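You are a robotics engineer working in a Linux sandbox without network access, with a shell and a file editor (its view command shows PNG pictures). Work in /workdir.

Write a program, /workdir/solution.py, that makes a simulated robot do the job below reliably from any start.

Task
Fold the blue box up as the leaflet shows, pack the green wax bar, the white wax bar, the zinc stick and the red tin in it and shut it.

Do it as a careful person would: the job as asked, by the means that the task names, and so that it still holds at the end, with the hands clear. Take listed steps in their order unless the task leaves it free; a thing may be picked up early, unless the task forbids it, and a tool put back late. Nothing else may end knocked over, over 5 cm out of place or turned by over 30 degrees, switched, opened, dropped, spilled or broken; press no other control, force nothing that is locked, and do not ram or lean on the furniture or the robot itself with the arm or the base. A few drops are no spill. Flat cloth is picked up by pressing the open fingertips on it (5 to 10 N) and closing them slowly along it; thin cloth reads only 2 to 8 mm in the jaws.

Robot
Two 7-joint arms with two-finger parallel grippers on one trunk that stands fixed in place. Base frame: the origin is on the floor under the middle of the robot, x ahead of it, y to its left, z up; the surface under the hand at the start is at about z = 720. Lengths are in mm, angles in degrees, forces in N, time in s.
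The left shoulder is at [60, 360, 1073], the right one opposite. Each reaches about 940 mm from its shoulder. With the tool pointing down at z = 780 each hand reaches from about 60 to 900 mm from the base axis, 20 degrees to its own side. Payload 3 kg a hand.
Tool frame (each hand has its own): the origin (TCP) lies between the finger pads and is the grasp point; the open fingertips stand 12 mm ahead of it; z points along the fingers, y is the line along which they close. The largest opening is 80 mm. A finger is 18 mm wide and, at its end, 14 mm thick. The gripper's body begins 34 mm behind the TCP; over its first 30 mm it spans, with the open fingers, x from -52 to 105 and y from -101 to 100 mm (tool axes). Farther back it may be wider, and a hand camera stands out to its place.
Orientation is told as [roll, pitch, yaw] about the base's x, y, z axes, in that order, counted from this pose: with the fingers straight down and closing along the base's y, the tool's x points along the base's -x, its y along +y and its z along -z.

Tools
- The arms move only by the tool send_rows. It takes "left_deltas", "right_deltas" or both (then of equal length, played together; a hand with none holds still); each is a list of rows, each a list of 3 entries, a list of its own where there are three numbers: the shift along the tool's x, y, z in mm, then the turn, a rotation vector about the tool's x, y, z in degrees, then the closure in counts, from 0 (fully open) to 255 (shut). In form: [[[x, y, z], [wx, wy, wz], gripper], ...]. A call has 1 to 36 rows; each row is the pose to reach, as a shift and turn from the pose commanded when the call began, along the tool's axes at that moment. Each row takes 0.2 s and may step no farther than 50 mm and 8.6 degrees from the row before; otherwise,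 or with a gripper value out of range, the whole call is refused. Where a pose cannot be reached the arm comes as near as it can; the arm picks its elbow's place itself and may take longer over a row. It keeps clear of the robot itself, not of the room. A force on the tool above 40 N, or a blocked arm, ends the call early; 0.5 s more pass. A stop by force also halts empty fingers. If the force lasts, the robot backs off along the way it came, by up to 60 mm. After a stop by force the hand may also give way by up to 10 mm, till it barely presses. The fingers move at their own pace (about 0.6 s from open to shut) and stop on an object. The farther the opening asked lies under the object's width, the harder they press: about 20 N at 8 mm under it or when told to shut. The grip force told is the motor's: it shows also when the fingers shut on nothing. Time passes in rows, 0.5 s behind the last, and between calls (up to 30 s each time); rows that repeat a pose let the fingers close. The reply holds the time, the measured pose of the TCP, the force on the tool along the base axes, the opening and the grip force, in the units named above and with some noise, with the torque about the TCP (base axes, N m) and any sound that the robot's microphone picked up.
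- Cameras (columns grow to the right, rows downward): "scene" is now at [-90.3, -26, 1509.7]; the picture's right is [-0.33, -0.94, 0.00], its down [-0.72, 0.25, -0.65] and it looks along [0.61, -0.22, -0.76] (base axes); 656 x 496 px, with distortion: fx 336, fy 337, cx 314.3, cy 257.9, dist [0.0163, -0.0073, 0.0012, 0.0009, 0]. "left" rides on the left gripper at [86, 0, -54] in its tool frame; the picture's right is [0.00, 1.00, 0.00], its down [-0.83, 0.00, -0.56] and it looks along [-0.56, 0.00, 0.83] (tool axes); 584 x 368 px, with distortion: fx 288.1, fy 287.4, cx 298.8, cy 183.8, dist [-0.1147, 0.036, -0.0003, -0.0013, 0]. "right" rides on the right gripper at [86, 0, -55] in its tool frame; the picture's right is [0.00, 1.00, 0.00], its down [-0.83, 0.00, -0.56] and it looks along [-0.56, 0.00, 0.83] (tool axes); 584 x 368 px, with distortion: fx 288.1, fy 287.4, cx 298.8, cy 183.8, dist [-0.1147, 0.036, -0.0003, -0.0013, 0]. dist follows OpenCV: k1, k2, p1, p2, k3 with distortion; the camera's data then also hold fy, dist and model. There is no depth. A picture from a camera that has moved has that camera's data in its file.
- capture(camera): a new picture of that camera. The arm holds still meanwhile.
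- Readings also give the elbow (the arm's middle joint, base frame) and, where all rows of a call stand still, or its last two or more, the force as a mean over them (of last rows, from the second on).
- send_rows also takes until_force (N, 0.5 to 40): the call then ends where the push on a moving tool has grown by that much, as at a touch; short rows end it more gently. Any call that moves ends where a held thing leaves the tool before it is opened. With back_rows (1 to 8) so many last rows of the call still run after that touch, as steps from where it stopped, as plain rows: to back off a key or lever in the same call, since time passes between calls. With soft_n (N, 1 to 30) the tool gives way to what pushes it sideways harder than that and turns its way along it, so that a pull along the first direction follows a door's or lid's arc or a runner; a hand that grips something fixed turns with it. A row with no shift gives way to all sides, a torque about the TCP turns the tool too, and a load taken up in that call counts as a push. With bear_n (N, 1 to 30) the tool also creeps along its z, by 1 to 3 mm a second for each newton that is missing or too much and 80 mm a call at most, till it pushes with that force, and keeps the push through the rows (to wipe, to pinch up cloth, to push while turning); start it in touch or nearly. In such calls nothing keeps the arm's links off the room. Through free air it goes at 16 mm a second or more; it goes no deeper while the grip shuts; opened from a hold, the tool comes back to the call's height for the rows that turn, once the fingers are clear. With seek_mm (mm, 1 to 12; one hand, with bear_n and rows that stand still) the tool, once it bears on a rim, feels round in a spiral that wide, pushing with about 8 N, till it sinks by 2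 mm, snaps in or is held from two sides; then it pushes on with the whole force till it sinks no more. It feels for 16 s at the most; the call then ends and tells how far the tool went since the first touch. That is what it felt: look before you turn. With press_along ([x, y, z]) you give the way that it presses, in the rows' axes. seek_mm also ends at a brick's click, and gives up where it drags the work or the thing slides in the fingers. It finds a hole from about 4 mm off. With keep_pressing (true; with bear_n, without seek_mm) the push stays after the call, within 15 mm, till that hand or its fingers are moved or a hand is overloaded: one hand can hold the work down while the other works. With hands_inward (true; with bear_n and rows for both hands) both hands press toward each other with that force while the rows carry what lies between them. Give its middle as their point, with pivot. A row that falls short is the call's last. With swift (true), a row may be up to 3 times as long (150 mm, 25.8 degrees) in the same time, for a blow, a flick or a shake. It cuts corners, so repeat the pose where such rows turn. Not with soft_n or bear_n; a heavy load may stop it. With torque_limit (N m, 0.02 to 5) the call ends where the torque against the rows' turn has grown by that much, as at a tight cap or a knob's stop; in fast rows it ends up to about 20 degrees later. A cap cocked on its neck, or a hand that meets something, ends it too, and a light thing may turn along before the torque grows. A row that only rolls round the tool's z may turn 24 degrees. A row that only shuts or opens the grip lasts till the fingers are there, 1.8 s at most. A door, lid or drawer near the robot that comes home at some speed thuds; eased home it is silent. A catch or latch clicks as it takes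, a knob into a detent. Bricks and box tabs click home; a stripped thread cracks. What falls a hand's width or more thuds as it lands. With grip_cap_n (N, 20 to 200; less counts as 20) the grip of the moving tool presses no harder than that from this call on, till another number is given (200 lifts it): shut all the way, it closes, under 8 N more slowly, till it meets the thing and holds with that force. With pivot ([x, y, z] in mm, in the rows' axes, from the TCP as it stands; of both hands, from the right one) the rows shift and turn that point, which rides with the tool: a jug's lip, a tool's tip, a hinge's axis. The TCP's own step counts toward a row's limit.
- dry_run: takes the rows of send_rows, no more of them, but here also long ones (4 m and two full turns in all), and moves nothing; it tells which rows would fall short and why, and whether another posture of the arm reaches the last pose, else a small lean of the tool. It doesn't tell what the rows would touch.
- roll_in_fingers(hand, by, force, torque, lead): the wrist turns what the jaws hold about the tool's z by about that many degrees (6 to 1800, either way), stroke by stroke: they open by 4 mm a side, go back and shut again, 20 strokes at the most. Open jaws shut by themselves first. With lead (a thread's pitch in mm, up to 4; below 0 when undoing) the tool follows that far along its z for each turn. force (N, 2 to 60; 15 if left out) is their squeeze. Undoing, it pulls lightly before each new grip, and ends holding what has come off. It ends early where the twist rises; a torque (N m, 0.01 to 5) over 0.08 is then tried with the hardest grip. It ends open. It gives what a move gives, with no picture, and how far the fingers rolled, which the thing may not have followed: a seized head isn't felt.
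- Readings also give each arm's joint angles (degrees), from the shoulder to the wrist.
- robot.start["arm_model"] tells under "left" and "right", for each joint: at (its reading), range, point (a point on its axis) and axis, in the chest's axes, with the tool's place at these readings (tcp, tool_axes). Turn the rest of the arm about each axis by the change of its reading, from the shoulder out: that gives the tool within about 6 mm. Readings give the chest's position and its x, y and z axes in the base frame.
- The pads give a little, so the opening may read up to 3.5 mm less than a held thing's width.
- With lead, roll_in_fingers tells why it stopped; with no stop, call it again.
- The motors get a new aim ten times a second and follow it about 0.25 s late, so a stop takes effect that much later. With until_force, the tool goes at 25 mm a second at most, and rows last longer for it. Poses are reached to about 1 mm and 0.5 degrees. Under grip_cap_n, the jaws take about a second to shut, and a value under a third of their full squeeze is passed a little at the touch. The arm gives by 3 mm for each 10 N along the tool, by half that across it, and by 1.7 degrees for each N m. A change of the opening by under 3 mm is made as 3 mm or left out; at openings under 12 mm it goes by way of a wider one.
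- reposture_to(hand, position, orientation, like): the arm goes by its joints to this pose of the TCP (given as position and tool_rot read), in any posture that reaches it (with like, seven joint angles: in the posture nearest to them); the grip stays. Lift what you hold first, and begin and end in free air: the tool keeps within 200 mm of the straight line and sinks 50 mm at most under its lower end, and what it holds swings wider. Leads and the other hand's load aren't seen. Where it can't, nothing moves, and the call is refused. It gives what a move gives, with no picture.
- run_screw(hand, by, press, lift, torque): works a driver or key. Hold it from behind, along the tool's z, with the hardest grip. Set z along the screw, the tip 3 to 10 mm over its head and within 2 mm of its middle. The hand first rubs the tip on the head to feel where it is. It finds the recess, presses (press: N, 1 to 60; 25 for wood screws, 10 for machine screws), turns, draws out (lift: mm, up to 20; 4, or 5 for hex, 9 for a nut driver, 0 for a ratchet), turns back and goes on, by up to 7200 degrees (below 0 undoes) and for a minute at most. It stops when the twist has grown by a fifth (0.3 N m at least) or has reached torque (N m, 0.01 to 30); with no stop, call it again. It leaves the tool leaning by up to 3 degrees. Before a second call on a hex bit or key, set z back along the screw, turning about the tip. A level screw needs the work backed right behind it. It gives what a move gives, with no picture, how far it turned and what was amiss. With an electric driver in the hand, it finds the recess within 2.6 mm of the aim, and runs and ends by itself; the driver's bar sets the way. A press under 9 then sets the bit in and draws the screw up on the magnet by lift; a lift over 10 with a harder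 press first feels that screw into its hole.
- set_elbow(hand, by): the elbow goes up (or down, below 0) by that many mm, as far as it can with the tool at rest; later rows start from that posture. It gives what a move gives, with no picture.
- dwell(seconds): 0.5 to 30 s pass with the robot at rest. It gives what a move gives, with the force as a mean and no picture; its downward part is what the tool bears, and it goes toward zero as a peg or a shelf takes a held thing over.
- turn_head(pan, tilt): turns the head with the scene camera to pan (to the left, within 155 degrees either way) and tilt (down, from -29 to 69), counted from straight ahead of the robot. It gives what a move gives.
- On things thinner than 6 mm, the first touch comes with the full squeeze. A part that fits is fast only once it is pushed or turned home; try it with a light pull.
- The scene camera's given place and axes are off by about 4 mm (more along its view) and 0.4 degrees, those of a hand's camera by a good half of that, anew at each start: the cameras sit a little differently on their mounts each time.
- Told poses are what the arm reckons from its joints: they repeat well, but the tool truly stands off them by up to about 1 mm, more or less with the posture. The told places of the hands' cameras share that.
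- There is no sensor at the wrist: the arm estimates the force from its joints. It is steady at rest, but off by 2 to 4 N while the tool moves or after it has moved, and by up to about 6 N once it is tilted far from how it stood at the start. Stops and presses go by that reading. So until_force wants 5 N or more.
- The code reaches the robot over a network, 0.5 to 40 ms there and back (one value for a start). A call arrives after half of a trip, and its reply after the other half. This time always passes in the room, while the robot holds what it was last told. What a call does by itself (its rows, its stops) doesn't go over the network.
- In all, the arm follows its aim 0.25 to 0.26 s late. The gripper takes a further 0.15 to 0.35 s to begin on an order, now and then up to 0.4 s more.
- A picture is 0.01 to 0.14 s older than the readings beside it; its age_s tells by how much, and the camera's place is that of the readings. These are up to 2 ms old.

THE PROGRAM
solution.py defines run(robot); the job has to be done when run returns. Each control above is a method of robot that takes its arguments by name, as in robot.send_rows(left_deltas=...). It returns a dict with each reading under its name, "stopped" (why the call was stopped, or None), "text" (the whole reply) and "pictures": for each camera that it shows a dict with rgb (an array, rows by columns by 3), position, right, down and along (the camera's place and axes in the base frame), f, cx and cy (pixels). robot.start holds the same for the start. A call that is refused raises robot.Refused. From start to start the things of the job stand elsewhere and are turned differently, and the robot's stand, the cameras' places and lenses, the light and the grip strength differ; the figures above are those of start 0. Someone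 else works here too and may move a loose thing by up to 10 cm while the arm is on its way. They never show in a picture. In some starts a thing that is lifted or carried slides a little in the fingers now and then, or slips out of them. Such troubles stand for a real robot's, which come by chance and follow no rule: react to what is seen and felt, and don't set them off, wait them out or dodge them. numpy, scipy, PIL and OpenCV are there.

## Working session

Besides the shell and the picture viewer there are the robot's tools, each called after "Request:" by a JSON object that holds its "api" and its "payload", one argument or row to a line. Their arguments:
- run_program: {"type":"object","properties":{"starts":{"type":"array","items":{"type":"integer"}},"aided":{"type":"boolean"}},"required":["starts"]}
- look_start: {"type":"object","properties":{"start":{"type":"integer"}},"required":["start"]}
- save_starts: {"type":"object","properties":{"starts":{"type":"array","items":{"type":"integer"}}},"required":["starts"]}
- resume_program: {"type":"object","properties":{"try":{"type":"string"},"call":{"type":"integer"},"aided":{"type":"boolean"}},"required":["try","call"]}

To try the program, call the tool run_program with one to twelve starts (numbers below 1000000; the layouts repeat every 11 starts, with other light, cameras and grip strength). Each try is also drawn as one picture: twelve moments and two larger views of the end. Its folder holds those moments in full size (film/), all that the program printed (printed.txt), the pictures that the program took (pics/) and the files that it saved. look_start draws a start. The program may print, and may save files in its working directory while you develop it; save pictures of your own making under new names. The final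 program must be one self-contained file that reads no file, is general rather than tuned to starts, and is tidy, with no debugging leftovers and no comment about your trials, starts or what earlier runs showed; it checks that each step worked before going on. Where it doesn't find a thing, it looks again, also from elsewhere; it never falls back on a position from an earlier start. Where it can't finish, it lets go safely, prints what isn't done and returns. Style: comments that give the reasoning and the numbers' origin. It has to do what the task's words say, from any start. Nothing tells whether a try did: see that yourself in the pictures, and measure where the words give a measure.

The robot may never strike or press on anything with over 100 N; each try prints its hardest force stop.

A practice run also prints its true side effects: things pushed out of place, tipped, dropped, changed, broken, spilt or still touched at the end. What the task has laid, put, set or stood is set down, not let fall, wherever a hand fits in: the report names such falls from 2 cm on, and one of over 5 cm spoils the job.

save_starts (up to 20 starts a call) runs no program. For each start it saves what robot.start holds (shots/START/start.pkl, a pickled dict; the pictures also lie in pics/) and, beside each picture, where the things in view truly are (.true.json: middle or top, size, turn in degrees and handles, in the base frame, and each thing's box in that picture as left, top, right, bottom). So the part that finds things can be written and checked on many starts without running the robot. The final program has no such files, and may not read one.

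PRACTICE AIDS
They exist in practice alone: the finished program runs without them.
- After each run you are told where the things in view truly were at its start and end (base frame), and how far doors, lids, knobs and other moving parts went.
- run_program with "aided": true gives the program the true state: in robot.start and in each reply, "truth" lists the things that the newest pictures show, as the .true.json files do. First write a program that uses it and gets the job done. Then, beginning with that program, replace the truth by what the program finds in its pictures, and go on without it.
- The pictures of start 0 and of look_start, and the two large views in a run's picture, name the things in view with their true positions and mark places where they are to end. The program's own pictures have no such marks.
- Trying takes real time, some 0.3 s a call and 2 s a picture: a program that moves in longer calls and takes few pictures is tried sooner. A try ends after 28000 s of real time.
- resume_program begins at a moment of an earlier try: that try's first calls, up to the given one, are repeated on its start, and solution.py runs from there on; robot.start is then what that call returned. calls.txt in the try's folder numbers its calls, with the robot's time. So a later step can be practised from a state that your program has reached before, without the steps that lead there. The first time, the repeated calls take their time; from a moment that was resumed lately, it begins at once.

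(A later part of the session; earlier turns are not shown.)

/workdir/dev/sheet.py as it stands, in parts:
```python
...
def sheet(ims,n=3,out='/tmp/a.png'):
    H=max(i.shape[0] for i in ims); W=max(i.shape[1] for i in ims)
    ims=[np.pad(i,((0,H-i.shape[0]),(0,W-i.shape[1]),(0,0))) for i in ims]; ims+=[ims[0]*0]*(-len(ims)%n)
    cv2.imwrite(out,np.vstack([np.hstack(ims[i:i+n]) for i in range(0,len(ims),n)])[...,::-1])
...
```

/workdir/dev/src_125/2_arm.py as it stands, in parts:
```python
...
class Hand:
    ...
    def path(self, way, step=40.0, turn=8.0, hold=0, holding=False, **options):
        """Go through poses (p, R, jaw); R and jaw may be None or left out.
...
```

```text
truly, at the end (base frame, mm): blue box middle [554.0, -220.0, 721.0], turned -170.0 degrees; green wax bar middle [604.0, -201.0, 735.0], turned 100.0 degrees; blue box inside top [554.0, -222.0, 723.0], turned -170.0 degrees; white wax bar middle [501.0, -218.0, 735.0], turned 100.0 degrees; blue box lid middle [555.0, -227.0, 760.0], turned to 93.7 degrees (shut 90.0, open 0.0); blue box left back ear middle [633.0, -273.0, 741.0], turned to 89.2 degrees (shut 90.0, open 0.0); blue box back wall middle [566.0, -289.0, 741.0], turned to 86.8 degrees (shut 90.0, open 0.0); blue box left lid wing middle [639.0, -210.0, 745.0], turned to 94.7 degrees (shut 90.0, open 0.0); blue box left side middle [644.0, -204.0, 741.0], turned to 89.6 degrees (shut 90.0, open 0.0); blue box wall top middle [543.0, -155.0, 761.0], turned to 88.6 degrees (shut 90.0, open 0.0); blue box right back ear middle [497.0, -297.0, 741.0], turned to 89.2 degrees (shut 90.0, open 0.0); blue box lid flap middle [544.0, -163.0, 744.0], turned to 85.5 degrees (shut 90.0, open 0.0); blue box inner wall middle [543.0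, -159.0, 742.0], turned to 90.4 degrees (shut 90.0, open 0.0); blue box left front ear middle [609.0, -144.0, 741.0], turned to 89.5 degrees (shut 90.0, open 0.0); blue box right lid wing middle [469.0, -239.0, 745.0], turned to 89.2 degrees (shut 90.0, open 0.0); blue box front wall middle [542.0, -151.0, 741.0], turned to 89.2 degrees (shut 90.0, open 0.0)
truly, parts that move: blue box left front ear turns from 90 (shut) to 0 (open) degrees: 0 at the start, -46.4 to 149 on the way, 89.5 at the end; blue box left side turns from 90 (shut) to 0 (open) degrees: 0 at the start, 0 to 153.1 on the way, 89.6 at the end; blue box left back ear turns from 90 (shut) to 0 (open) degrees: 0 at the start, -46.9 to 156.4 on the way, 89.2 at the end; blue box right front ear turns from 90 (shut) to 0 (open) degrees: 0 at the start, -27.8 to 147.3 on the way, 89.5 at the end; blue box front wall turns from 90 (shut) to 0 (open) degrees: -0 at the start, -0.1 to 90.8 on the way, 89.2 at the end; blue box wall top turns from 90 (shut) to 0 (open) degrees: -0 at the start, -0 to 98.5 on the way, 88.6 at the end; blue box left lid wing turns from 90 (shut) to 0 (open) degrees: 0 at the start, 0 to 160 on the way, 94.7 at the end; blue box inner wall turns from 90 (shut) to 0 (open) degrees: 0 at the start, -0.4 to 104.1 on the way, 90.4 at the end
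The box is folded, packed and shut.

start 270: the program ran to its end; ended at 1468 s after 779 calls; force stops 1, the hardest at 41 N; side effects: none; picture: runs/125_start270/film.png
truly, at the start (base frame, mm): blue box middle [588.0, -295.0, 721.0], turned -81.0 degrees; green wax bar middle [639.0, -18.0, 732.0], turned -118.0 degrees; blue box inside top [589.0, -295.0, 723.0], turned -81.0 degrees; white wax bar middle [547.0, -70.0, 732.0], turned -98.0 degrees; zinc stick middle [562.0, -560.0, 733.0], turned -168.0 degrees; red tin middle [760.0, -494.0, 731.0], turned -66.0 degrees; blue box right front ear middle [516.0, -419.0, 721.0], turned to 0.0 degrees (shut 90.0, open 0.0); blue box right side middle [605.0, -405.0, 721.0], turned to 0.0 degrees (shut 90.0, open 0.0); blue box wall top middle [478.0, -312.0, 721.0], turned to -0.0 degrees (shut 90.0, open 0.0); blue box front wall middle [500.0, -309.0, 721.0], turned to -0.0 degrees (shut 90.0, open 0.0); blue box inner wall middle [455.0, -316.0, 721.0], turned to -0.0 degrees (shut 90.0, open 0.0); blue box right back ear middle [692.0, -391.0, 721.0], turned to 0.0 degrees (shut 90.0, open 0.0); blue box left front ear middle [482.0, -200.0, 721.0], turned to 0.0 degrees (shut 90.0, open 0.0); blue box left side middle [570.0, -185.0, 721.0], turned to 0.0 degrees (shut 90.0, open 0.0); blue box back wall middle [675.0, -281.0, 721.0], turned to -0.0 degrees (shut 90.0, open 0.0); blue box left back ear middle [657.0, -172.0, 721.0], turned to 0.0 degrees (shut 90.0, open 0.0)
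truly, at the end (base frame, mm): blue box middle [559.0, -178.0, 721.0], turned -169.0 degrees; green wax bar middle [609.0, -157.0, 735.0], turned -79.0 degrees; blue box inside top [560.0, -180.0, 723.0], turned -169.0 degrees; white wax bar middle [506.0, -175.0, 735.0], turned -79.0 degrees; red tin middle [558.0, -165.0, 734.0], turned -40.0 degrees; blue box lid middle [561.0, -185.0, 761.0], turned to 93.2 degrees (shut 90.0, open 0.0); blue box left back ear middle [640.0, -230.0, 741.0], turned to 89.2 degrees (shut 90.0, open 0.0); blue box back wall middle [573.0, -247.0, 741.0], turned to 86.7 degrees (shut 90.0, open 0.0); blue box left lid wing middle [645.0, -166.0, 746.0], turned to 92.7 degrees (shut 90.0, open 0.0); blue box left side middle [649.0, -160.0, 741.0], turned to 89.0 degrees (shut 90.0, open 0.0); blue box wall top middle [546.0, -113.0, 761.0], turned to 87.9 degrees (shut 90.0, open 0.0); blue box lid flap middle [548.0, -122.0, 745.0], turned to 86.0 degrees (shut 90.0, open 0.0); blue box right back ear middle [504.0, -257.0, 741.0], turned to 89.2 degrees (shut 90.0, open 0.0); blue box inner wall middle [547.0, -117.0, 742.0], turned to 91.1 degrees (shut 90.0, open 0.0); blue box left front ear middle [613.0, -100.0, 741.0], turned to 89.5 degrees (shut 90.0, open 0.0); blue box right lid wing middle [475.0, -200.0, 746.0], turned to 89.1 degrees (shut 90.0, open 0.0)
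truly, parts that move: blue box right front ear turns from 90 (shut) to 0 (open) degrees: 0 at the start, -35.6 to 149.2 on the way, 89.5 at the end; blue box right side turns from 90 (shut) to 0 (open) degrees: 0 at the start, 0 to 150 on the way, 89.5 at the end; blue box wall top turns from 90 (shut) to 0 (open) degrees: -0 at the start, -0 to 98.5 on the way, 87.9 at the end; blue box front wall turns from 90 (shut) to 0 (open) degrees: -0 at the start, -0.1 to 90.8 on the way, 89.2 at the end; blue box inner wall turns from 90 (shut) to 0 (open) degrees: -0 at the start, -0.1 to 111.1 on the way, 91.1 at the end; blue box right back ear turns from 90 (shut) to 0 (open) degrees: 0 at the start, -36.3 to 156.4 on the way, 89.2 at the end; blue box left front ear turns from 90 (shut) to 0 (open) degrees: 0 at the start, -28.5 to 147.5 on the way, 89.5 at the end; blue box left side turns from 90 (shut) to 0 (open) degrees: 0 at the start, 0 to 148.4 on the way, 89 at the end
Getting the red tin out of the way: stopped in row 23 (right hand): the held thing left the tool; the commanded pose is now the measured one
Getting the left side folded up: stopped in row 1 (right hand): the force on the tool passed its limit at 41 N (the readings are from after the stop); the commanded pose is now the measured one
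Getting the green wax bar packed: stopped in row 5 (right hand): the held thing left the tool; the commanded pose is now the measured one
The box is folded, packed and shut.

start 271: the program ran to its end; ended at 1372 s after 726 calls; force stops 0; side effects: none; picture: runs/125_start271/film.png
truly, at the start (base frame, mm): blue box middle [628.0, -283.0, 721.0], turned -91.0 degrees; green wax bar middle [508.0, -56.0, 732.0], turned -62.0 degrees; blue box inside top [629.0, -283.0, 723.0], turned -91.0 degrees; white wax bar middle [599.0, 6.0, 732.0], turned 4.0 degrees; zinc stick middle [561.0, -484.0, 733.0], turned 80.0 degrees; red tin middle [762.0, -463.0, 731.0], turned 30.0 degrees; blue box left front ear middle [540.0, -171.0, 721.0], turned to 0.0 degrees (shut 90.0, open 0.0); blue box left side middle [630.0, -172.0, 721.0], turned to 0.0 degrees (shut 90.0, open 0.0); blue box left back ear middle [718.0, -174.0, 721.0], turned to 0.0 degrees (shut 90.0, open 0.0); blue box right front ear middle [536.0, -393.0, 721.0], turned to 0.0 degrees (shut 90.0, open 0.0); blue box front wall middle [539.0, -282.0, 721.0], turned to -0.0 degrees (shut 90.0, open 0.0); blue box wall top middle [516.0, -281.0, 721.0], turned to -0.0 degrees (shut 90.0, open 0.0); blue box inner wall middle [494.0, -281.0, 721.0], turned to 0.0 degrees (shut 90.0, open 0.0); blue box left lid wing middle [804.0, -185.0, 721.0], turned to 0.0 degrees (shut 90.0, open 0.0); blue box back wall middle [716.0, -285.0, 721.0], turned to -0.0 degrees (shut 90.0, open 0.0); blue box right side middle [626.0, -394.0, 721.0], turned to 0.0 degrees (shut 90.0, open 0.0)
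truly, at the end (base frame, mm): blue box middle [551.0, -210.0, 721.0], turned -165.0 degrees; green wax bar middle [600.0, -187.0, 735.0], turned -75.0 degrees; blue box inside top [551.0, -212.0, 723.0], turned -165.0 degrees; white wax bar middle [499.0, -213.0, 735.0], turned -75.0 degrees; red tin middle [550.0, -200.0, 734.0], turned 61.0 degrees; blue box lid middle [553.0, -217.0, 760.0], turned to 93.4 degrees (shut 90.0, open 0.0); blue box left back ear middle [635.0, -256.0, 741.0], turned to 89.2 degrees (shut 90.0, open 0.0); blue box back wall middle [569.0, -278.0, 741.0], turned to 86.7 degrees (shut 90.0, open 0.0); blue box left lid wing middle [635.0, -193.0, 746.0], turned to 93.9 degrees (shut 90.0, open 0.0); blue box left side middle [639.0, -187.0, 741.0], turned to 89.3 degrees (shut 90.0, open 0.0); blue box wall top middle [534.0, -146.0, 761.0], turned to 87.9 degrees (shut 90.0, open 0.0); blue box lid flap middle [536.0, -154.0, 745.0], turned to 85.8 degrees (shut 90.0, open 0.0); blue box right back ear middle [500.0, -292.0, 741.0], turned to 89.2 degrees (shut 90.0, open 0.0); blue box inner wall middle [535.0, -150.0, 742.0], turned to 91.0 degrees (shut 90.0, open 0.0); blue box left front ear middle [599.0, -129.0, 741.0], turned to 89.5 degrees (shut 90.0, open 0.0); blue box right lid wing middle [468.0, -237.0, 746.0], turned to 90.1 degrees (shut 90.0, open 0.0)
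truly, parts that move: blue box left front ear turns from 90 (shut) to 0 (open) degrees: 0 at the start, -32 to 148.3 on the way, 89.5 at the end; blue box left side turns from 90 (shut) to 0 (open) degrees: 0 at the start, 0 to 149.2 on the way, 89.3 at the end; blue box left back ear turns from 90 (shut) to 0 (open) degrees: 0 at the start, -32.7 to 157.9 on the way, 89.2 at the end; blue box right front ear turns from 90 (shut) to 0 (open) degrees: 0 at the start, -21.4 to 150.9 on the way, 89.5 at the end; blue box front wall turns from 90 (shut) to 0 (open) degrees: -0 at the start, -0.1 to 91.8 on the way, 89.2 at the end; blue box wall top turns from 90 (shut) to 0 (open) degrees: -0 at the start, -0 to 98.3 on the way, 87.9 at the end; blue box inner wall turns from 90 (shut) to 0 (open) degrees: 0 at the start, 0 to 105.4 on the way, 91 at the end; blue box left lid wing turns from 90 (shut) to 0 (open) degrees: 0 at the start, 0 to 159.1 on the way, 93.9 at the end
The box is folded, packed and shut.

start 272: the program ran to its end; ended at 1206 s after 643 calls; force stops 0; side effects: none; picture: runs/125_start272/film.png
truly, at the start (base frame, mm): blue box middle [637.0, -303.0, 721.0], turned -91.0 degrees; green wax bar middle [463.0, -51.0, 732.0], turned 23.0 degrees; blue box inside top [639.0, -303.0, 723.0], turned -91.0 degrees; white wax bar middle [595.0, -18.0, 732.0], turned -58.0 degrees; zinc stick middle [639.0, -587.0, 733.0], turned 74.0 degrees; red tin middle [644.0, -488.0, 731.0], turned 134.0 degrees; leaflet middle [820.0, 121.0, 853.0], turned -78.0 degrees; blue box left side middle [640.0, -192.0, 721.0], turned to 0.0 degrees (shut 90.0, open 0.0); blue box left front ear middle [550.0, -191.0, 721.0],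 turned to 0.0 degrees (shut 90.0, open 0.0); blue box right front ear middle [545.0, -412.0, 721.0], turned to 0.0 degrees (shut 90.0, open 0.0); blue box left back ear middle [728.0, -194.0, 721.0], turned to 0.0 degrees (shut 90.0, open 0.0); blue box inner wall middle [503.0, -301.0, 721.0], turned to 0.0 degrees (shut 90.0, open 0.0); blue box right side middle [635.0, -414.0, 721.0], turned to 0.0 degrees (shut 90.0, open 0.0); blue box wall top middle [526.0, -301.0, 721.0], turned to -0.0 degrees (shut 90.0, open 0.0); blue box front wall middle [548.0, -301.0, 721.0], turned to -0.0 degrees (shut 90.0, open 0.0); blue box left lid wing middle [814.0, -206.0, 721.0], turned to 0.0 degrees (shut 90.0, open 0.0)
truly, at the end (base frame, mm): blue box middle [536.0, -196.0, 721.0], turned -163.0 degrees; blue box inside top [537.0, -197.0, 723.0], turned -163.0 degrees; white wax bar middle [484.0, -200.0, 735.0], turned -73.0 degrees; blue box lid middle [538.0, -203.0, 760.0], turned to 93.5 degrees (shut 90.0, open 0.0); blue box left back ear middle [622.0, -238.0, 741.0], turned to 89.8 degrees (shut 90.0, open 0.0); blue box back wall middle [557.0, -263.0, 741.0], turned to 86.8 degrees (shut 90.0, open 0.0); blue box left lid wing middle [620.0, -175.0, 746.0], turned to 92.9 degrees (shut 90.0, open 0.0); blue box left side middle [624.0, -169.0, 741.0], turned to 89.1 degrees (shut 90.0, open 0.0); blue box wall top middle [517.0, -133.0, 761.0], turned to 87.9 degrees (shut 90.0, open 0.0); blue box right back ear middle [489.0, -279.0, 741.0], turned to 90.2 degrees (shut 90.0, open 0.0); blue box lid flap middle [519.0, -141.0, 744.0], turned to 85.7 degrees (shut 90.0, open 0.0); blue box inner wall middle [518.0, -136.0, 742.0], turned to 91.0 degrees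 (shut 90.0, open 0.0); blue box left front ear middle [581.0, -113.0, 741.0], turned to 89.5 degrees (shut 90.0, open 0.0); blue box right lid wing middle [454.0, -226.0, 746.0], turned to 89.4 degrees (shut 90.0, open 0.0); blue box front wall middle [516.0, -129.0, 741.0], turned to 89.2 degrees (shut 90.0, open 0.0); blue box right side middle [448.0, -223.0, 741.0], turned to 89.0 degrees (shut 90.0, open 0.0)
truly, parts that move: blue box left side turns from 90 (shut) to 0 (open) degrees: 0 at the start, 0 to 149.3 on the way, 89.1 at the end; blue box left front ear turns from 90 (shut) to 0 (open) degrees: 0 at the start, -32.4 to 150.3 on the way, 89.5 at the end; blue box right front ear turns from 90 (shut) to 0 (open) degrees: 0 at the start, -24.9 to 148.5 on the way, 89.5 at the end; blue box left back ear turns from 90 (shut) to 0 (open) degrees: 0 at the start, -33.1 to 159.8 on the way, 89.8 at the end; blue box inner wall turns from 90 (shut) to 0 (open) degrees: 0 at the start, 0 to 110.1 on the way, 91 at the end; blue box right side turns from 90 (shut) to 0 (open) degrees: 0 at the start, 0 to 146.8 on the way, 89 at the end; blue box wall top turns from 90 (shut) to 0 (open) degrees: -0 at the start, -0 to 98.5 on the way, 87.9 at the end; blue box front wall turns from 90 (shut) to 0 (open) degrees: -0 at the start, -0.1 to 90.8 on the way, 89.2 at the end
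The box is folded, packed and shut.

start 273: the program ran to its end; ended at 107 s after 63 calls; force stops 0; side effects: none; picture: runs/125_start273/film.png
truly, at the start (base frame, mm): blue box middle [463.0, -449.0, 721.0], turned -60.0 degrees; green wax bar middle [517.0, -91.0, 732.0], turned -121.0 degrees; blue box inside top [465.0, -448.0, 723.0], turned -60.0 degrees; white wax bar middle [526.0, -208.0, 732.0], turned -75.0 degrees; zinc stick middle [601.0, -627.0, 733.0], turned 60.0 degrees; red tin middle [497.0, -765.0, 731.0], turned -70.0 degrees; leaflet middle [784.0, -52.0, 853.0], turned -98.0 degrees; blue box front wall middle [386.0, -493.0, 721.0], turned to -0.0 degrees (shut 90.0, open 0.0); blue box wall top middle [366.0, -505.0, 721.0], turned to -0.0 degrees (shut 90.0, open 0.0); blue box inner wall middle [347.0, -516.0, 721.0], turned to -0.0 degrees (shut 90.0, open 0.0); blue box right front ear middle [441.0, -590.0, 721.0], turned to 0.0 degrees (shut 90.0, open 0.0); blue box right side middle [519.0, -545.0, 721.0], turned to 0.0 degrees (shut 90.0, open 0.0); blue box left front ear middle [330.0, -398.0, 721.0], turned to -0.0 degrees (shut 90.0, open 0.0); blue box left side middle [407.0, -353.0, 721.0], turned to 0.0 degrees (shut 90.0, open 0.0); blue box back wall middle [540.0, -404.0, 721.0], turned to -0.0 degrees (shut 90.0, open 0.0); blue box right back ear middle [595.0, -500.0, 721.0], turned to 0.0 degrees (shut 90.0, open 0.0)
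truly, at the end (base frame, mm): blue box middle [463.0, -449.0, 721.0], turned -60.0 degrees; green wax bar middle [555.0, 92.0, 732.0], turned -113.0 degrees; blue box inside top [465.0, -448.0, 723.0], turned -60.0 degrees; white wax bar middle [375.0, 74.0, 732.0], turned -40.0 degrees; zinc stick middle [601.0, -627.0, 733.0], turned 60.0 degrees; red tin middle [497.0, -765.0, 731.0], turned -70.0 degrees; blue box right back ear middle [595.0, -500.0, 721.0], turned to 0.0 degrees (shut 90.0, open 0.0); blue box right side middle [519.0, -545.0, 721.0], turned to 0.0 degrees (shut 90.0, open 0.0); blue box right lid wing middle [665.0, -449.0, 721.0], turned to 0.0 degrees (shut 90.0, open 0.0); blue box right front ear middle [441.0, -590.0, 721.0], turned to 0.0 degrees (shut 90.0, open 0.0); blue box back wall middle [540.0, -404.0, 721.0], turned to -0.0 degrees (shut 90.0, open 0.0); blue box lid middle [612.0, -362.0, 721.0], turned to -0.0 degrees (shut 90.0, open 0.0); blue box front wall middle [386.0, -493.0, 721.0], turned to -0.0 degrees (shut 90.0, open 0.0); blue box wall top middle [366.0, -505.0, 721.0], turned to -0.0 degrees (shut 90.0, open 0.0); blue box inner wall middle [347.0, -516.0, 721.0], turned to -0.0 degrees (shut 90.0, open 0.0); blue box lid flap middle [681.0, -323.0, 721.0], turned to 0.0 degrees (shut 90.0, open 0.0)
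truly, parts that move: blue box front wall turns from 90 (shut) to 0 (open) degrees: -0 at the start, -0 to -0 on the way, -0 at the end; blue box wall top turns from 90 (shut) to 0 (open) degrees: -0 at the start, -0 to -0 on the way, -0 at the end; blue box inner wall turns from 90 (shut) to 0 (open) degrees: -0 at the start, -0 to -0 on the way, -0 at the end; blue box right front ear turns from 90 (shut) to 0 (open) degrees: 0 at the start, 0 to 0 on the way, 0 at the end; blue box right side turns from 90 (shut) to 0 (open) degrees: 0 at the start, 0 to 0 on the way, 0 at the end; blue box left front ear turns from 90 (shut) to 0 (open) degrees: -0 at the start, -0 to -0 on the way, -0 at the end; blue box left side turns from 90 (shut) to 0 (open) degrees: 0 at the start, 0 to 0 on the way, 0 at the end; blue box back wall turns from 90 (shut) to 0 (open) degrees: -0 at the start, -0 to -0 on the way, -0 at the end
Getting the green wax bar out of the way: the jaws did not get the green wax bar
Stopped: the zinc stick is nowhere to be seen. Not done: raise the sides; fold the front ears in; roll the front wall over; fold the back ears in; fold the wings, the flap and the back wall; pack the four things; shut the lid.

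start 274: the program ran to its end; ended at 1184 s after 630 calls; force stops 0; side effects: none; picture: runs/125_start274/film.png
truly, at the start (base frame, mm): blue box middle [713.0, -192.0, 721.0], turned 91.0 degrees; green wax bar middle [488.0, 2.0, 732.0], turned 103.0 degrees; blue box inside top [711.0, -192.0, 723.0], turned 91.0 degrees; white wax bar middle [650.0, 38.0, 732.0], turned 30.0 degrees; zinc stick middle [650.0, -587.0, 733.0], turned 127.0 degrees; red tin middle [799.0, -470.0, 731.0], turned 125.0 degrees; blue box right lid wing middle [537.0, -92.0, 721.0], turned to 0.0 degrees (shut 90.0, open 0.0); blue box right back ear middle [624.0, -82.0, 721.0], turned to 0.0 degrees (shut 90.0, open 0.0); blue box lid flap middle [461.0, -195.0, 721.0], turned to 0.0 degrees (shut 90.0, open 0.0); blue box lid middle [541.0, -194.0, 721.0], turned to 0.0 degrees (shut 90.0, open 0.0); blue box right side middle [712.0, -81.0, 721.0], turned to 0.0 degrees (shut 90.0, open 0.0); blue box back wall middle [624.0, -193.0, 721.0], turned to -0.0 degrees (shut 90.0, open 0.0); blue box right front ear middle [802.0, -81.0, 721.0], turned to 0.0 degrees (shut 90.0, open 0.0); blue box left lid wing middle [539.0, -295.0, 721.0], turned to 0.0 degrees (shut 90.0, open 0.0)
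truly, at the end (base frame, mm): blue box middle [554.0, -205.0, 721.0], turned -166.0 degrees; green wax bar middle [602.0, -182.0, 735.0], turned 104.0 degrees; blue box inside top [554.0, -207.0, 723.0], turned -166.0 degrees; white wax bar middle [501.0, -207.0, 735.0], turned 104.0 degrees; red tin middle [551.0, -194.0, 734.0], turned 158.0 degrees; blue box lid middle [556.0, -212.0, 760.0], turned to 93.8 degrees (shut 90.0, open 0.0); blue box left back ear middle [637.0, -252.0, 741.0], turned to 89.3 degrees (shut 90.0, open 0.0); blue box back wall middle [571.0, -273.0, 741.0], turned to 86.8 degrees (shut 90.0, open 0.0); blue box left lid wing middle [638.0, -188.0, 745.0], turned to 94.0 degrees (shut 90.0, open 0.0); blue box left side middle [643.0, -182.0, 741.0], turned to 89.9 degrees (shut 90.0, open 0.0); blue box wall top middle [538.0, -141.0, 761.0], turned to 88.1 degrees (shut 90.0, open 0.0); blue box right back ear middle [503.0, -286.0, 741.0], turned to 89.2 degrees (shut 90.0, open 0.0); blue box lid flap middle [540.0, -149.0, 744.0], turned to 85.4 degrees (shut 90.0, open 0.0); blue box inner wall middle [538.0, -145.0, 742.0], turned to 90.8 degrees (shut 90.0, open 0.0); blue box left front ear middle [603.0, -125.0, 741.0], turned to 89.5 degrees (shut 90.0, open 0.0); blue box right lid wing middle [470.0, -232.0, 745.0], turned to 88.5 degrees (shut 90.0, open 0.0)
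truly, parts that move: blue box right lid wing turns from 90 (shut) to 0 (open) degrees: 0 at the start, 0 to 149.6 on the way, 88.5 at the end; blue box right back ear turns from 90 (shut) to 0 (open) degrees: 0 at the start, -17.8 to 157.5 on the way, 89.2 at the end; blue box lid flap turns from 90 (shut) to 0 (open) degrees: 0 at the start, 0 to 103.3 on the way, 85.4 at the end; blue box lid turns from 90 (shut) to 0 (open) degrees: 0 at the start, -0.1 to 93.8 on the way, 93.8 at the end; blue box right side turns from 90 (shut) to 0 (open) degrees: 0 at the start, 0 to 143.9 on the way, 89.1 at the end; blue box back wall turns from 90 (shut) to 0 (open) degrees: -0 at the start, -0.5 to 90.8 on the way, 86.8 at the end; blue box right front ear turns from 90 (shut) to 0 (open) degrees: 0 at the start, -17.3 to 149.4 on the way, 89.5 at the end; blue box left lid wing turns from 90 (shut) to 0 (open) degrees: 0 at the start, 0 to 158.9 on the way, 94 at the end
The box is folded, packed and shut.
```

```bash
cd /workdir; ls runs/125_start273/pics | grep png | tr '\n' ' '; python3 - <<'E'
import sys,glob; sys.path.insert(0,'/workdir/dev')
from sheet import *
fs=sorted(glob.glob('/workdir/runs/125_start273/pics/*.png'))
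fs=[f for f in fs if '005_scene' in f]+fs[-3:]; print(fs)
sheet([cv2.imread(f)[...,::-1] for f in fs],2)
E
sed -n 1,62p src/3_vision.py
```

```text
000_left.png 000_right.png 000_scene.png 005_scene.png 008_right.png 010_right.png 013_right.png 027_right.png 029_right.png 047_right.png 049_right.png 052_right.png 069_right.png 072_right.png 074_right.png 076_scene.png 078_right.png ['/workdir/runs/125_start273/pics/005_scene.png', '/workdir/runs/125_start273/pics/074_right.png', '/workdir/runs/125_start273/pics/076_scene.png', '/workdir/runs/125_start273/pics/078_right.png']
# ---------------------------------------------------------------- pictures

class Picture:
    """A camera picture with its colours scaled so that the grey table reads 1, 1, 1."""

    def __init__(self, data, bias=0.0):
        self.data = data
        self.eye = np.array(data["position"], float) + bias
        self.axes = np.array([data["right"], data["down"], data["along"]], float)
        rgb = np.asarray(data["rgb"], np.float32) + 4
        grey = (rgb.min(2) > 0.72 * rgb.max(2)) & (rgb.mean(2) > 85) & (rgb.mean(2) < 225)
        self.rgb = rgb / (np.median(rgb[grey], axis=0) if grey.any() else 150)
        red, green, blue = self.shares()
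        # The card's blue share tops its red share by 0.3; teal cloth has as much green as blue.
        self.blue = ramp(blue - red, 0.05, 0.21) * ramp(blue - green, 0.02, 0.05)

    def shares(self):
        return np.moveaxis(self.rgb / self.rgb.sum(2, keepdims=True), 2, 0)

    def project(self, points):
        d = (points - self.eye) @ self.axes.T
        x, y = np.moveaxis(np.clip(d[..., :2] / np.maximum(d[..., 2:], 1), -2, 2), -1, 0)
        k1, k2, p1, p2, k3 = self.data["dist"]
        r2 = x * x + y * y
        k = 1 + r2 * (k1 + r2 * (k2 + r2 * k3))
        u = x * k + 2 * p1 * x * y + p2 * (r2 + 2 * x * x)
        v = y * k + p1 * (r2 + 2 * y * y) + 2 * p2 * x * y
        return np.stack([self.data["f"] * u + self.data["cx"],
                         self.data["fy"] * v + self.data["cy"]], axis=-1)

    def paint_over(self, points):
        """Black out what those points enclose."""
        cv2.fillConvexPoly(self.rgb, cv2.convexHull(np.int32(self.project(points))), (0.1,) * 3)

    def sample(self, image, points):
        """The image's values where those points show, and 0 outside the picture."""
        u, v = np.moveaxis(self.project(points), -1, 0)
        return map_coordinates(image.astype(np.float32, copy=False), [v, u], order=1)


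def ramp(value, low, high):
    return np.clip((value - low) / (high - low), 0, 1)


def local_range(image, size):
    return cv2.morphologyEx(image, cv2.MORPH_GRADIENT, np.ones((size, size)))


# Maps of the table top cover all that lies in front of the robot.
CELL, CORNER = 3.0, np.array([150.0, -1150.0])
GRID = np.stack(np.meshgrid(np.arange(CORNER[0], 1650, CELL), np.arange(CORNER[1], 750, CELL),
                            [TABLE], indexing="ij"), axis=-1)[:, :, 0]


def stamp(polygons, shape, corner):
    """A map that is 1 inside those convex polygons."""
    image = np.zeros(shape, np.float32)
    for polygon in polygons:
        cells = (polygon[:, :2] - corner)[:, ::-1] / CELL
        cv2.fillConvexPoly(image, np.round(16 * cells).astype(np.int32), 1, shift=4)
    return image
```

View /tmp/a.png

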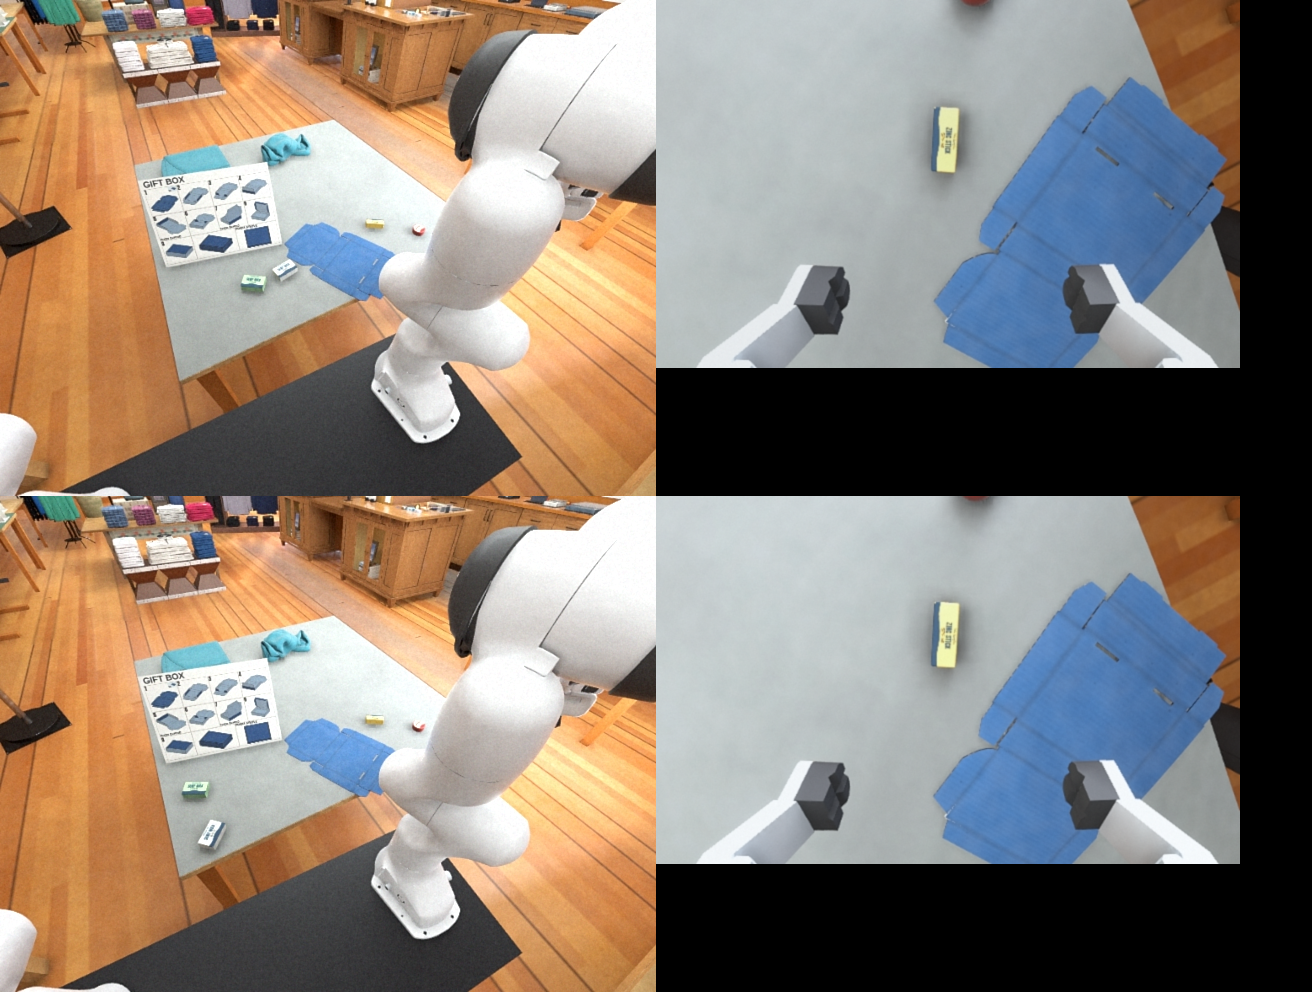

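```bash
cd /workdir && wc -l src/*.py solution.py && grep -n "class Thing" -A 175 src/3_vision.py
```

```text
    82 src/1_head.py
   155 src/2_arm.py
   350 src/3_vision.py
   194 src/4_plan.py
   325 src/5_fold.py
   685 src/6_job.py
  1759 solution.py
  3550 total
239:class Thing:
240-    """A thing to pack: its size, its colour, and where and how it was seen to lie."""
241-
242-    def __init__(self, name, size, colour):
243-        self.name, self.flat, self.colour = name, np.array(size, float), colour
244-        self.size = self.flat  # length, width and height as it lies now
245-        self.radius = size[0] / 2 if self.round else norm(self.size[:2]) / 2
246-        self.place, self.yaw = None, 0.0
247-        self.trail = ()  # where it was carried last, in case it fell on the way
248-        self.upset = False  # after a mishap, any of its faces may be up
249-        self.misses = 0  # grips that failed or slipped since it was last set down
250-
251-    @property
252-    def round(self):
253-        return self.size[0] == self.size[1]
254-
255-    @property
256-    def standing(self):
257-        return self.size[2] > self.flat[2] + 5
258-
259-    def rim(self, yaw, grow=0.0):
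260-        """Points around the top, counted from its middle and pushed out by that much."""
261-        angles = np.arange(0, 360, 4)
262-        rays = np.stack([cos(angles), sin(angles), 0 * angles], axis=1)
263-        if not self.round:
264-            rays /= abs(rays).max(axis=1, keepdims=True)
265-        return rays * (self.size / 2 + grow) @ rot(Z, yaw).T
266-
267-    def own_colour(self, picture):
268-        red, green, blue = picture.shares()
269-        if self.colour == "green":
270-            return ramp(green - np.maximum(red, blue), 0.015, 0.05)
271-        if self.colour == "yellow":  # the wooden floor is redder
272-            return ramp(green - blue, 0.07, 0.15) * ramp(abs(red - green - 0.07), 0.1, 0.06)
273-        if self.colour == "red":  # the wooden floor is yellower
274-            return ramp(red - green, 0.1, 0.22) * ramp(green - blue, 0.1, 0.07)
275-        # White is what is lighter than the table within 100 mm of it.
276-        light = picture.rgb.min(2)
277-        window = 2 * min(int(100 * picture.data["f"] / (picture.eye[2] - TABLE)), 100) + 1
278-        grey = np.float32((light > 0.8 * picture.rgb.max(2)) & (abs(light - 1.05) < 0.35))
279-        wide = (2 * window,) * 2  # where colour hides the table, the grey farther out stands in
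280-        ground = np.where(grey, light, cv2.blur(light * grey, wide) / cv2.blur(grey + 1e-3, wide))
281-        ground = cv2.medianBlur(np.uint8(np.clip(100 * ground, 85, 255)), window)
282-        return ramp(100 * light / ground, 1.08, 1.25) * ramp(green - blue, 0.05, 0.03)
283-
284-    def spot(self, picture, table, region, size=None):
285-        """Look for it in that region of the table; tell whether it is there."""
286-        def template(yaw):
287-            # Twice the weight on the surround keeps a corner of something larger from scoring.
288-            top, gap, outer = (stamp([self.rim(yaw, grow)], (51, 51), -25 * CELL)
289-                               for grow in (0, 9, 18))
290-            return top / top.sum() - 2 * (outer - gap) / (outer - gap).sum()
291-
292-        self.size = self.flat if size is None else size
293-        level = GRID + (self.size[2] - 10) * Z
294-        # Each top has print near its middle, which a bright patch of table has not.
295-        light = picture.sample(cv2.blur(picture.rgb.mean(2), (2, 2)), level)
296-        marked = (local_range(light, 9) > 0.15) | self.upset
297-        evidence = picture.sample(self.own_colour(picture), level) * (table.edge > 0)
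298-        score, x, y, yaw = best_match(evidence, template, [0] if self.round else range(0, 180, 15),
299-                                      region & (table.edge > 0) & marked)
300-        self.score = score  # DEV
301-        # Print covers up to two thirds of a top. From close by, the tin's label shows as white.
302-        close = picture.eye[2] < TABLE + 500
303-        least = 0.17 if not close else 0.32 if self.colour == "white" else 0.24
304-        if score > least:
305-            self.place, self.yaw = np.array([x, y, TABLE]), yaw
306-        return score > least
307-
308-    def measure(self, picture, table):
309-        """Fit the outline of the top's coloured part in a picture from close above.
310-
311-        A carton's printed face has a wavy navy band along one edge, which hardly shows
312-        against the box. It is a little greener, and that helps to tell which edge it
313-        lies along. The other faces are plain.
314-        """
315-        red, green, blue = picture.shares()
316-        top = ramp(red - blue, 0.03, 0.2) if self.colour == "red" else self.own_colour(picture)
317-        navy = picture.blue * ramp(green - 0.6 * red - 0.4 * blue, 0, 0.025)
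318-        band = np.linspace([-0.45, -0.4, 0], [0.45, -0.4, 0], 60) * self.flat
319-
320-        def mean(image, points, pose):
321-            middle = np.array([*pose[:2], TABLE + self.size[2]])
322-            return picture.sample(image, middle + points @ rot(Z, pose[2]).T).mean(axis=-1)
323-
324-        def fitted(turn, banded):
325-            pose = np.array([*self.place[:2], self.yaw + turn])
326-            for spread in (8, 3):
327-                grows = spread * np.array([-1, -0.6, -0.2, 0.2, 0.6, 1])
328-                rims = np.array([self.rim(0, grow) for grow in grows])
329-                if banded:
330-                    wave = self.size[1] * (0.04 * cos(500 * rims[..., 0] / self.size[0]) - 0.27)
331-                    rims[..., 1] = np.maximum(rims[..., 1], wave - grows[:, None])
332-                found = minimize(lambda pose: np.sign(grows) @ mean(top, rims, pose), pose,
333-                                 method="Nelder-Mead", options={
334-                                     "initial_simplex": pose + spread / 2 * np.eye(4, 3),
335-                                     "xatol": 0.1, "fatol": 1})
336-                pose = found.x
337-            # A small face also fits the end of a larger one, so it has to fit better.
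338-            misfit = found.fun + 0.01 * self.size[2] - 0.5 * banded * mean(navy, band, pose)
339-            return misfit, pose, self.size
340-
341-        fits = [fitted(turn, not self.round) for turn in (0, 180)]
342-        if self.upset:
343-            near = norm(GRID - self.place) < 40
344-            fits += [fitted(0, False) for axes in ([0, 1, 2], [0, 2, 1], [1, 2, 0])
345-                     if self.spot(picture, table, near, self.flat[axes])]
346-        self.fits = " ".join("%.2f" % -fit[0] for fit in fits)  # DEV
347-        _, (x, y, self.yaw), self.size = min(fits, key=lambda fit: fit[0])
348-        self.place = np.array([x, y, TABLE])
349-
350-
```

```bash
cd /workdir && sed -n 1,140p src/3_vision.py; cat dev/ends.py; ls runs/125_start273/pics | head -80; cat runs/125_start273/printed.txt
```

```text
# ---------------------------------------------------------------- pictures

class Picture:
    """A camera picture with its colours scaled so that the grey table reads 1, 1, 1."""

    def __init__(self, data, bias=0.0):
        self.data = data
        self.eye = np.array(data["position"], float) + bias
        self.axes = np.array([data["right"], data["down"], data["along"]], float)
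        rgb = np.asarray(data["rgb"], np.float32) + 4
        grey = (rgb.min(2) > 0.72 * rgb.max(2)) & (rgb.mean(2) > 85) & (rgb.mean(2) < 225)
        self.rgb = rgb / (np.median(rgb[grey], axis=0) if grey.any() else 150)
        red, green, blue = self.shares()
        # The card's blue share tops its red share by 0.3; teal cloth has as much green as blue.
        self.blue = ramp(blue - red, 0.05, 0.21) * ramp(blue - green, 0.02, 0.05)

    def shares(self):
        return np.moveaxis(self.rgb / self.rgb.sum(2, keepdims=True), 2, 0)

    def project(self, points):
        d = (points - self.eye) @ self.axes.T
        x, y = np.moveaxis(np.clip(d[..., :2] / np.maximum(d[..., 2:], 1), -2, 2), -1, 0)
        k1, k2, p1, p2, k3 = self.data["dist"]
        r2 = x * x + y * y
        k = 1 + r2 * (k1 + r2 * (k2 + r2 * k3))
        u = x * k + 2 * p1 * x * y + p2 * (r2 + 2 * x * x)
        v = y * k + p1 * (r2 + 2 * y * y) + 2 * p2 * x * y
        return np.stack([self.data["f"] * u + self.data["cx"],
                         self.data["fy"] * v + self.data["cy"]], axis=-1)

    def paint_over(self, points):
        """Black out what those points enclose."""
        cv2.fillConvexPoly(self.rgb, cv2.convexHull(np.int32(self.project(points))), (0.1,) * 3)

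    def sample(self, image, points):
        """The image's values where those points show, and 0 outside the picture."""
        u, v = np.moveaxis(self.project(points), -1, 0)
        return map_coordinates(image.astype(np.float32, copy=False), [v, u], order=1)


def ramp(value, low, high):
    return np.clip((value - low) / (high - low), 0, 1)


def local_range(image, size):
    return cv2.morphologyEx(image, cv2.MORPH_GRADIENT, np.ones((size, size)))


# Maps of the table top cover all that lies in front of the robot.
CELL, CORNER = 3.0, np.array([150.0, -1150.0])
GRID = np.stack(np.meshgrid(np.arange(CORNER[0], 1650, CELL), np.arange(CORNER[1], 750, CELL),
                            [TABLE], indexing="ij"), axis=-1)[:, :, 0]


def stamp(polygons, shape, corner):
    """A map that is 1 inside those convex polygons."""
    image = np.zeros(shape, np.float32)
    for polygon in polygons:
        cells = (polygon[:, :2] - corner)[:, ::-1] / CELL
        cv2.fillConvexPoly(image, np.round(16 * cells).astype(np.int32), 1, shift=4)
    return image


def best_match(evidence, template_at, yaws, region=1):
    """The score, x, y and yaw at which a turned template suits a map best."""
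    found = []
    for yaw in yaws:
        score = cv2.filter2D(evidence, -1, template_at(yaw), borderType=cv2.BORDER_CONSTANT)
        score *= region
        cell = np.unravel_index(score.argmax(), score.shape)
        found.append((score[cell], *GRID[cell][:2], float(yaw)))
    return max(found)


# ---------------------------------------------------------------- the box

CARD = 3.0  # the creases lie at half of this thickness
HALF_X, HALF_Y, WALL, LID = 91.5, 69.0, 39.0, 128.0


class Panel:
    """A panel of the flat blank: its outline runs along its crease and out from it."""

    def __init__(self, parent, hinge, out, outline, along=X):
        self.parent, self.hinge, self.out = parent, np.array([*hinge, CARD / 2]), out
        self.width = max(w for _, w in outline)
        self.outline = np.array([self.hinge + s * along + w * out for s, w in outline])


def even(*half):
    return [*half, *((-s, w) for s, w in reversed(half))]


# The blank as measured in pictures of it lying flat.
SIDES = {"left": -1, "right": 1}
PANELS = {
    "floor": Panel(None, (0, -HALF_Y), Y, even((HALF_X, 0), (HALF_X, 2 * HALF_Y))),
    "front wall": Panel("floor", (0, -HALF_Y), -Y, even((92.5, 0), (92.5, WALL))),
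    "wall top": Panel("front wall", (0, -108), -Y, even((89, 0), (89, 7))),
    "inner wall": Panel("wall top", (0, -115), -Y, even((89, 0), (86.5, 37))),
    "back wall": Panel("floor", (0, HALF_Y), Y, even((92.5, 0), (92.5, WALL))),
    "lid": Panel("back wall", (0, 108), Y, even((87, 0), (87, LID))),
    "lid flap": Panel("lid", (0, 236), Y, even((82, 0), (70, 30))),
}
for _side, _x in SIDES.items():
    PANELS[f"{_side} side"] = Panel("floor", (_x * HALF_X, 0), _x * X,
                                    even((66.5, 0), (66.5, WALL)), Y)
    PANELS[f"{_side} tab"] = Panel("inner wall", (_x * 50, -152), -Y, even((18, 0), (18, 3)))
    PANELS[f"{_side} lid wing"] = Panel("lid", (_x * 87, 108), _x * X, [
        (5, 0), (9, 10), (18, 19), (41, 31), (110, 31), (121, 0)], Y)
    for _end, _y, _w in (("front", -1, 50), ("back", 1, 46)):
        PANELS[f"{_side} {_end} ear"] = Panel(f"{_side} side", (_x * HALF_X, _y * 66.5), _y * Y, [
            (3.5, 0), (3.5, _w), (25, _w), (37.5, _w - 15), (37.5, 0)], _x * X)

# Creases that bend together, with the shapes they pass through from flat to finished.
SHAPES = {
    "front wall": (("front wall", "wall top", "inner wall"),
                   [(0, 0, 0), (0, 1, 8), (0, 3, 19), (12, 8, 28), (28, 18, 38), (42, 35, 45),
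                    (54, 52, 55), (68, 62, 62), (89, 85, 96)]),
    "back wall": (("back wall", "lid"),
                  [*((k, 0) for k in range(0, 54, 3)), *((54, k) for k in range(0, 57, 3)),
                   *((k, k + 3) for k in range(54, 90, 2))]),
}
EARS = [name for name in PANELS if name.endswith("ear")]


class Box:
    """What is known of the box: x, y, z, yaw and the angle of each crease."""

    def __init__(self):
        self.state = dict.fromkeys(["x", "y", "z", "yaw", *PANELS], 0.0)

    def __getitem__(self, name):
        return self.state[name]

    @property
    def axes(self):
        return rot(Z, self["yaw"])

    def at(self, x, y, z=0.0):
import sys; sys.path.insert(0,'dev'); from sheet import *
from PIL import Image
a=[];b=[]
for r in sorted(glob.glob('runs/%s_*'%sys.argv[1])):
    fs=sorted(glob.glob(r+'/pics/*_right.png'),key=lambda f:int(f.split('/')[-1].split('_')[0]))
    ims=[np.array(Image.open(f).convert('RGB')) for f in fs[-8:]]
    def yel(i):
        i=i.astype(int); return ((i[...,1]-i[...,0]>25)&(i[...,1]-i[...,2]>25)).sum()
    op=[i for i in ims if yel(i)>500][-1]
    for L,i in((a,op),(b,ims[-1])):
        i=i[20:340,110:490].copy(); cv2.putText(i,r[-3:],(5,20),0,.7,(255,0,0),2); L.append(i)
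sheet(a,4,'/tmp/a.png'); sheet(b,4,'/tmp/b.png')
000_left.json
000_left.png
000_right.json
000_right.png
000_scene.json
000_scene.png
005_scene.json
005_scene.png
008_right.json
008_right.png
010_right.json
010_right.png
013_right.json
013_right.png
027_right.json
027_right.png
029_right.json
029_right.png
047_right.json
047_right.png
049_right.json
049_right.png
052_right.json
052_right.png
069_right.json
069_right.png
072_right.json
072_right.png
074_right.json
074_right.png
076_scene.json
076_scene.png
078_right.json
078_right.png
Getting the green wax bar out of the way: the jaws did not get the green wax bar
Stopped: the zinc stick is nowhere to be seen. Not done: raise the sides; fold the front ears in; roll the front wall over; fold the back ears in; fold the wings, the flap and the back wall; pack the four things; shut the lid.
```

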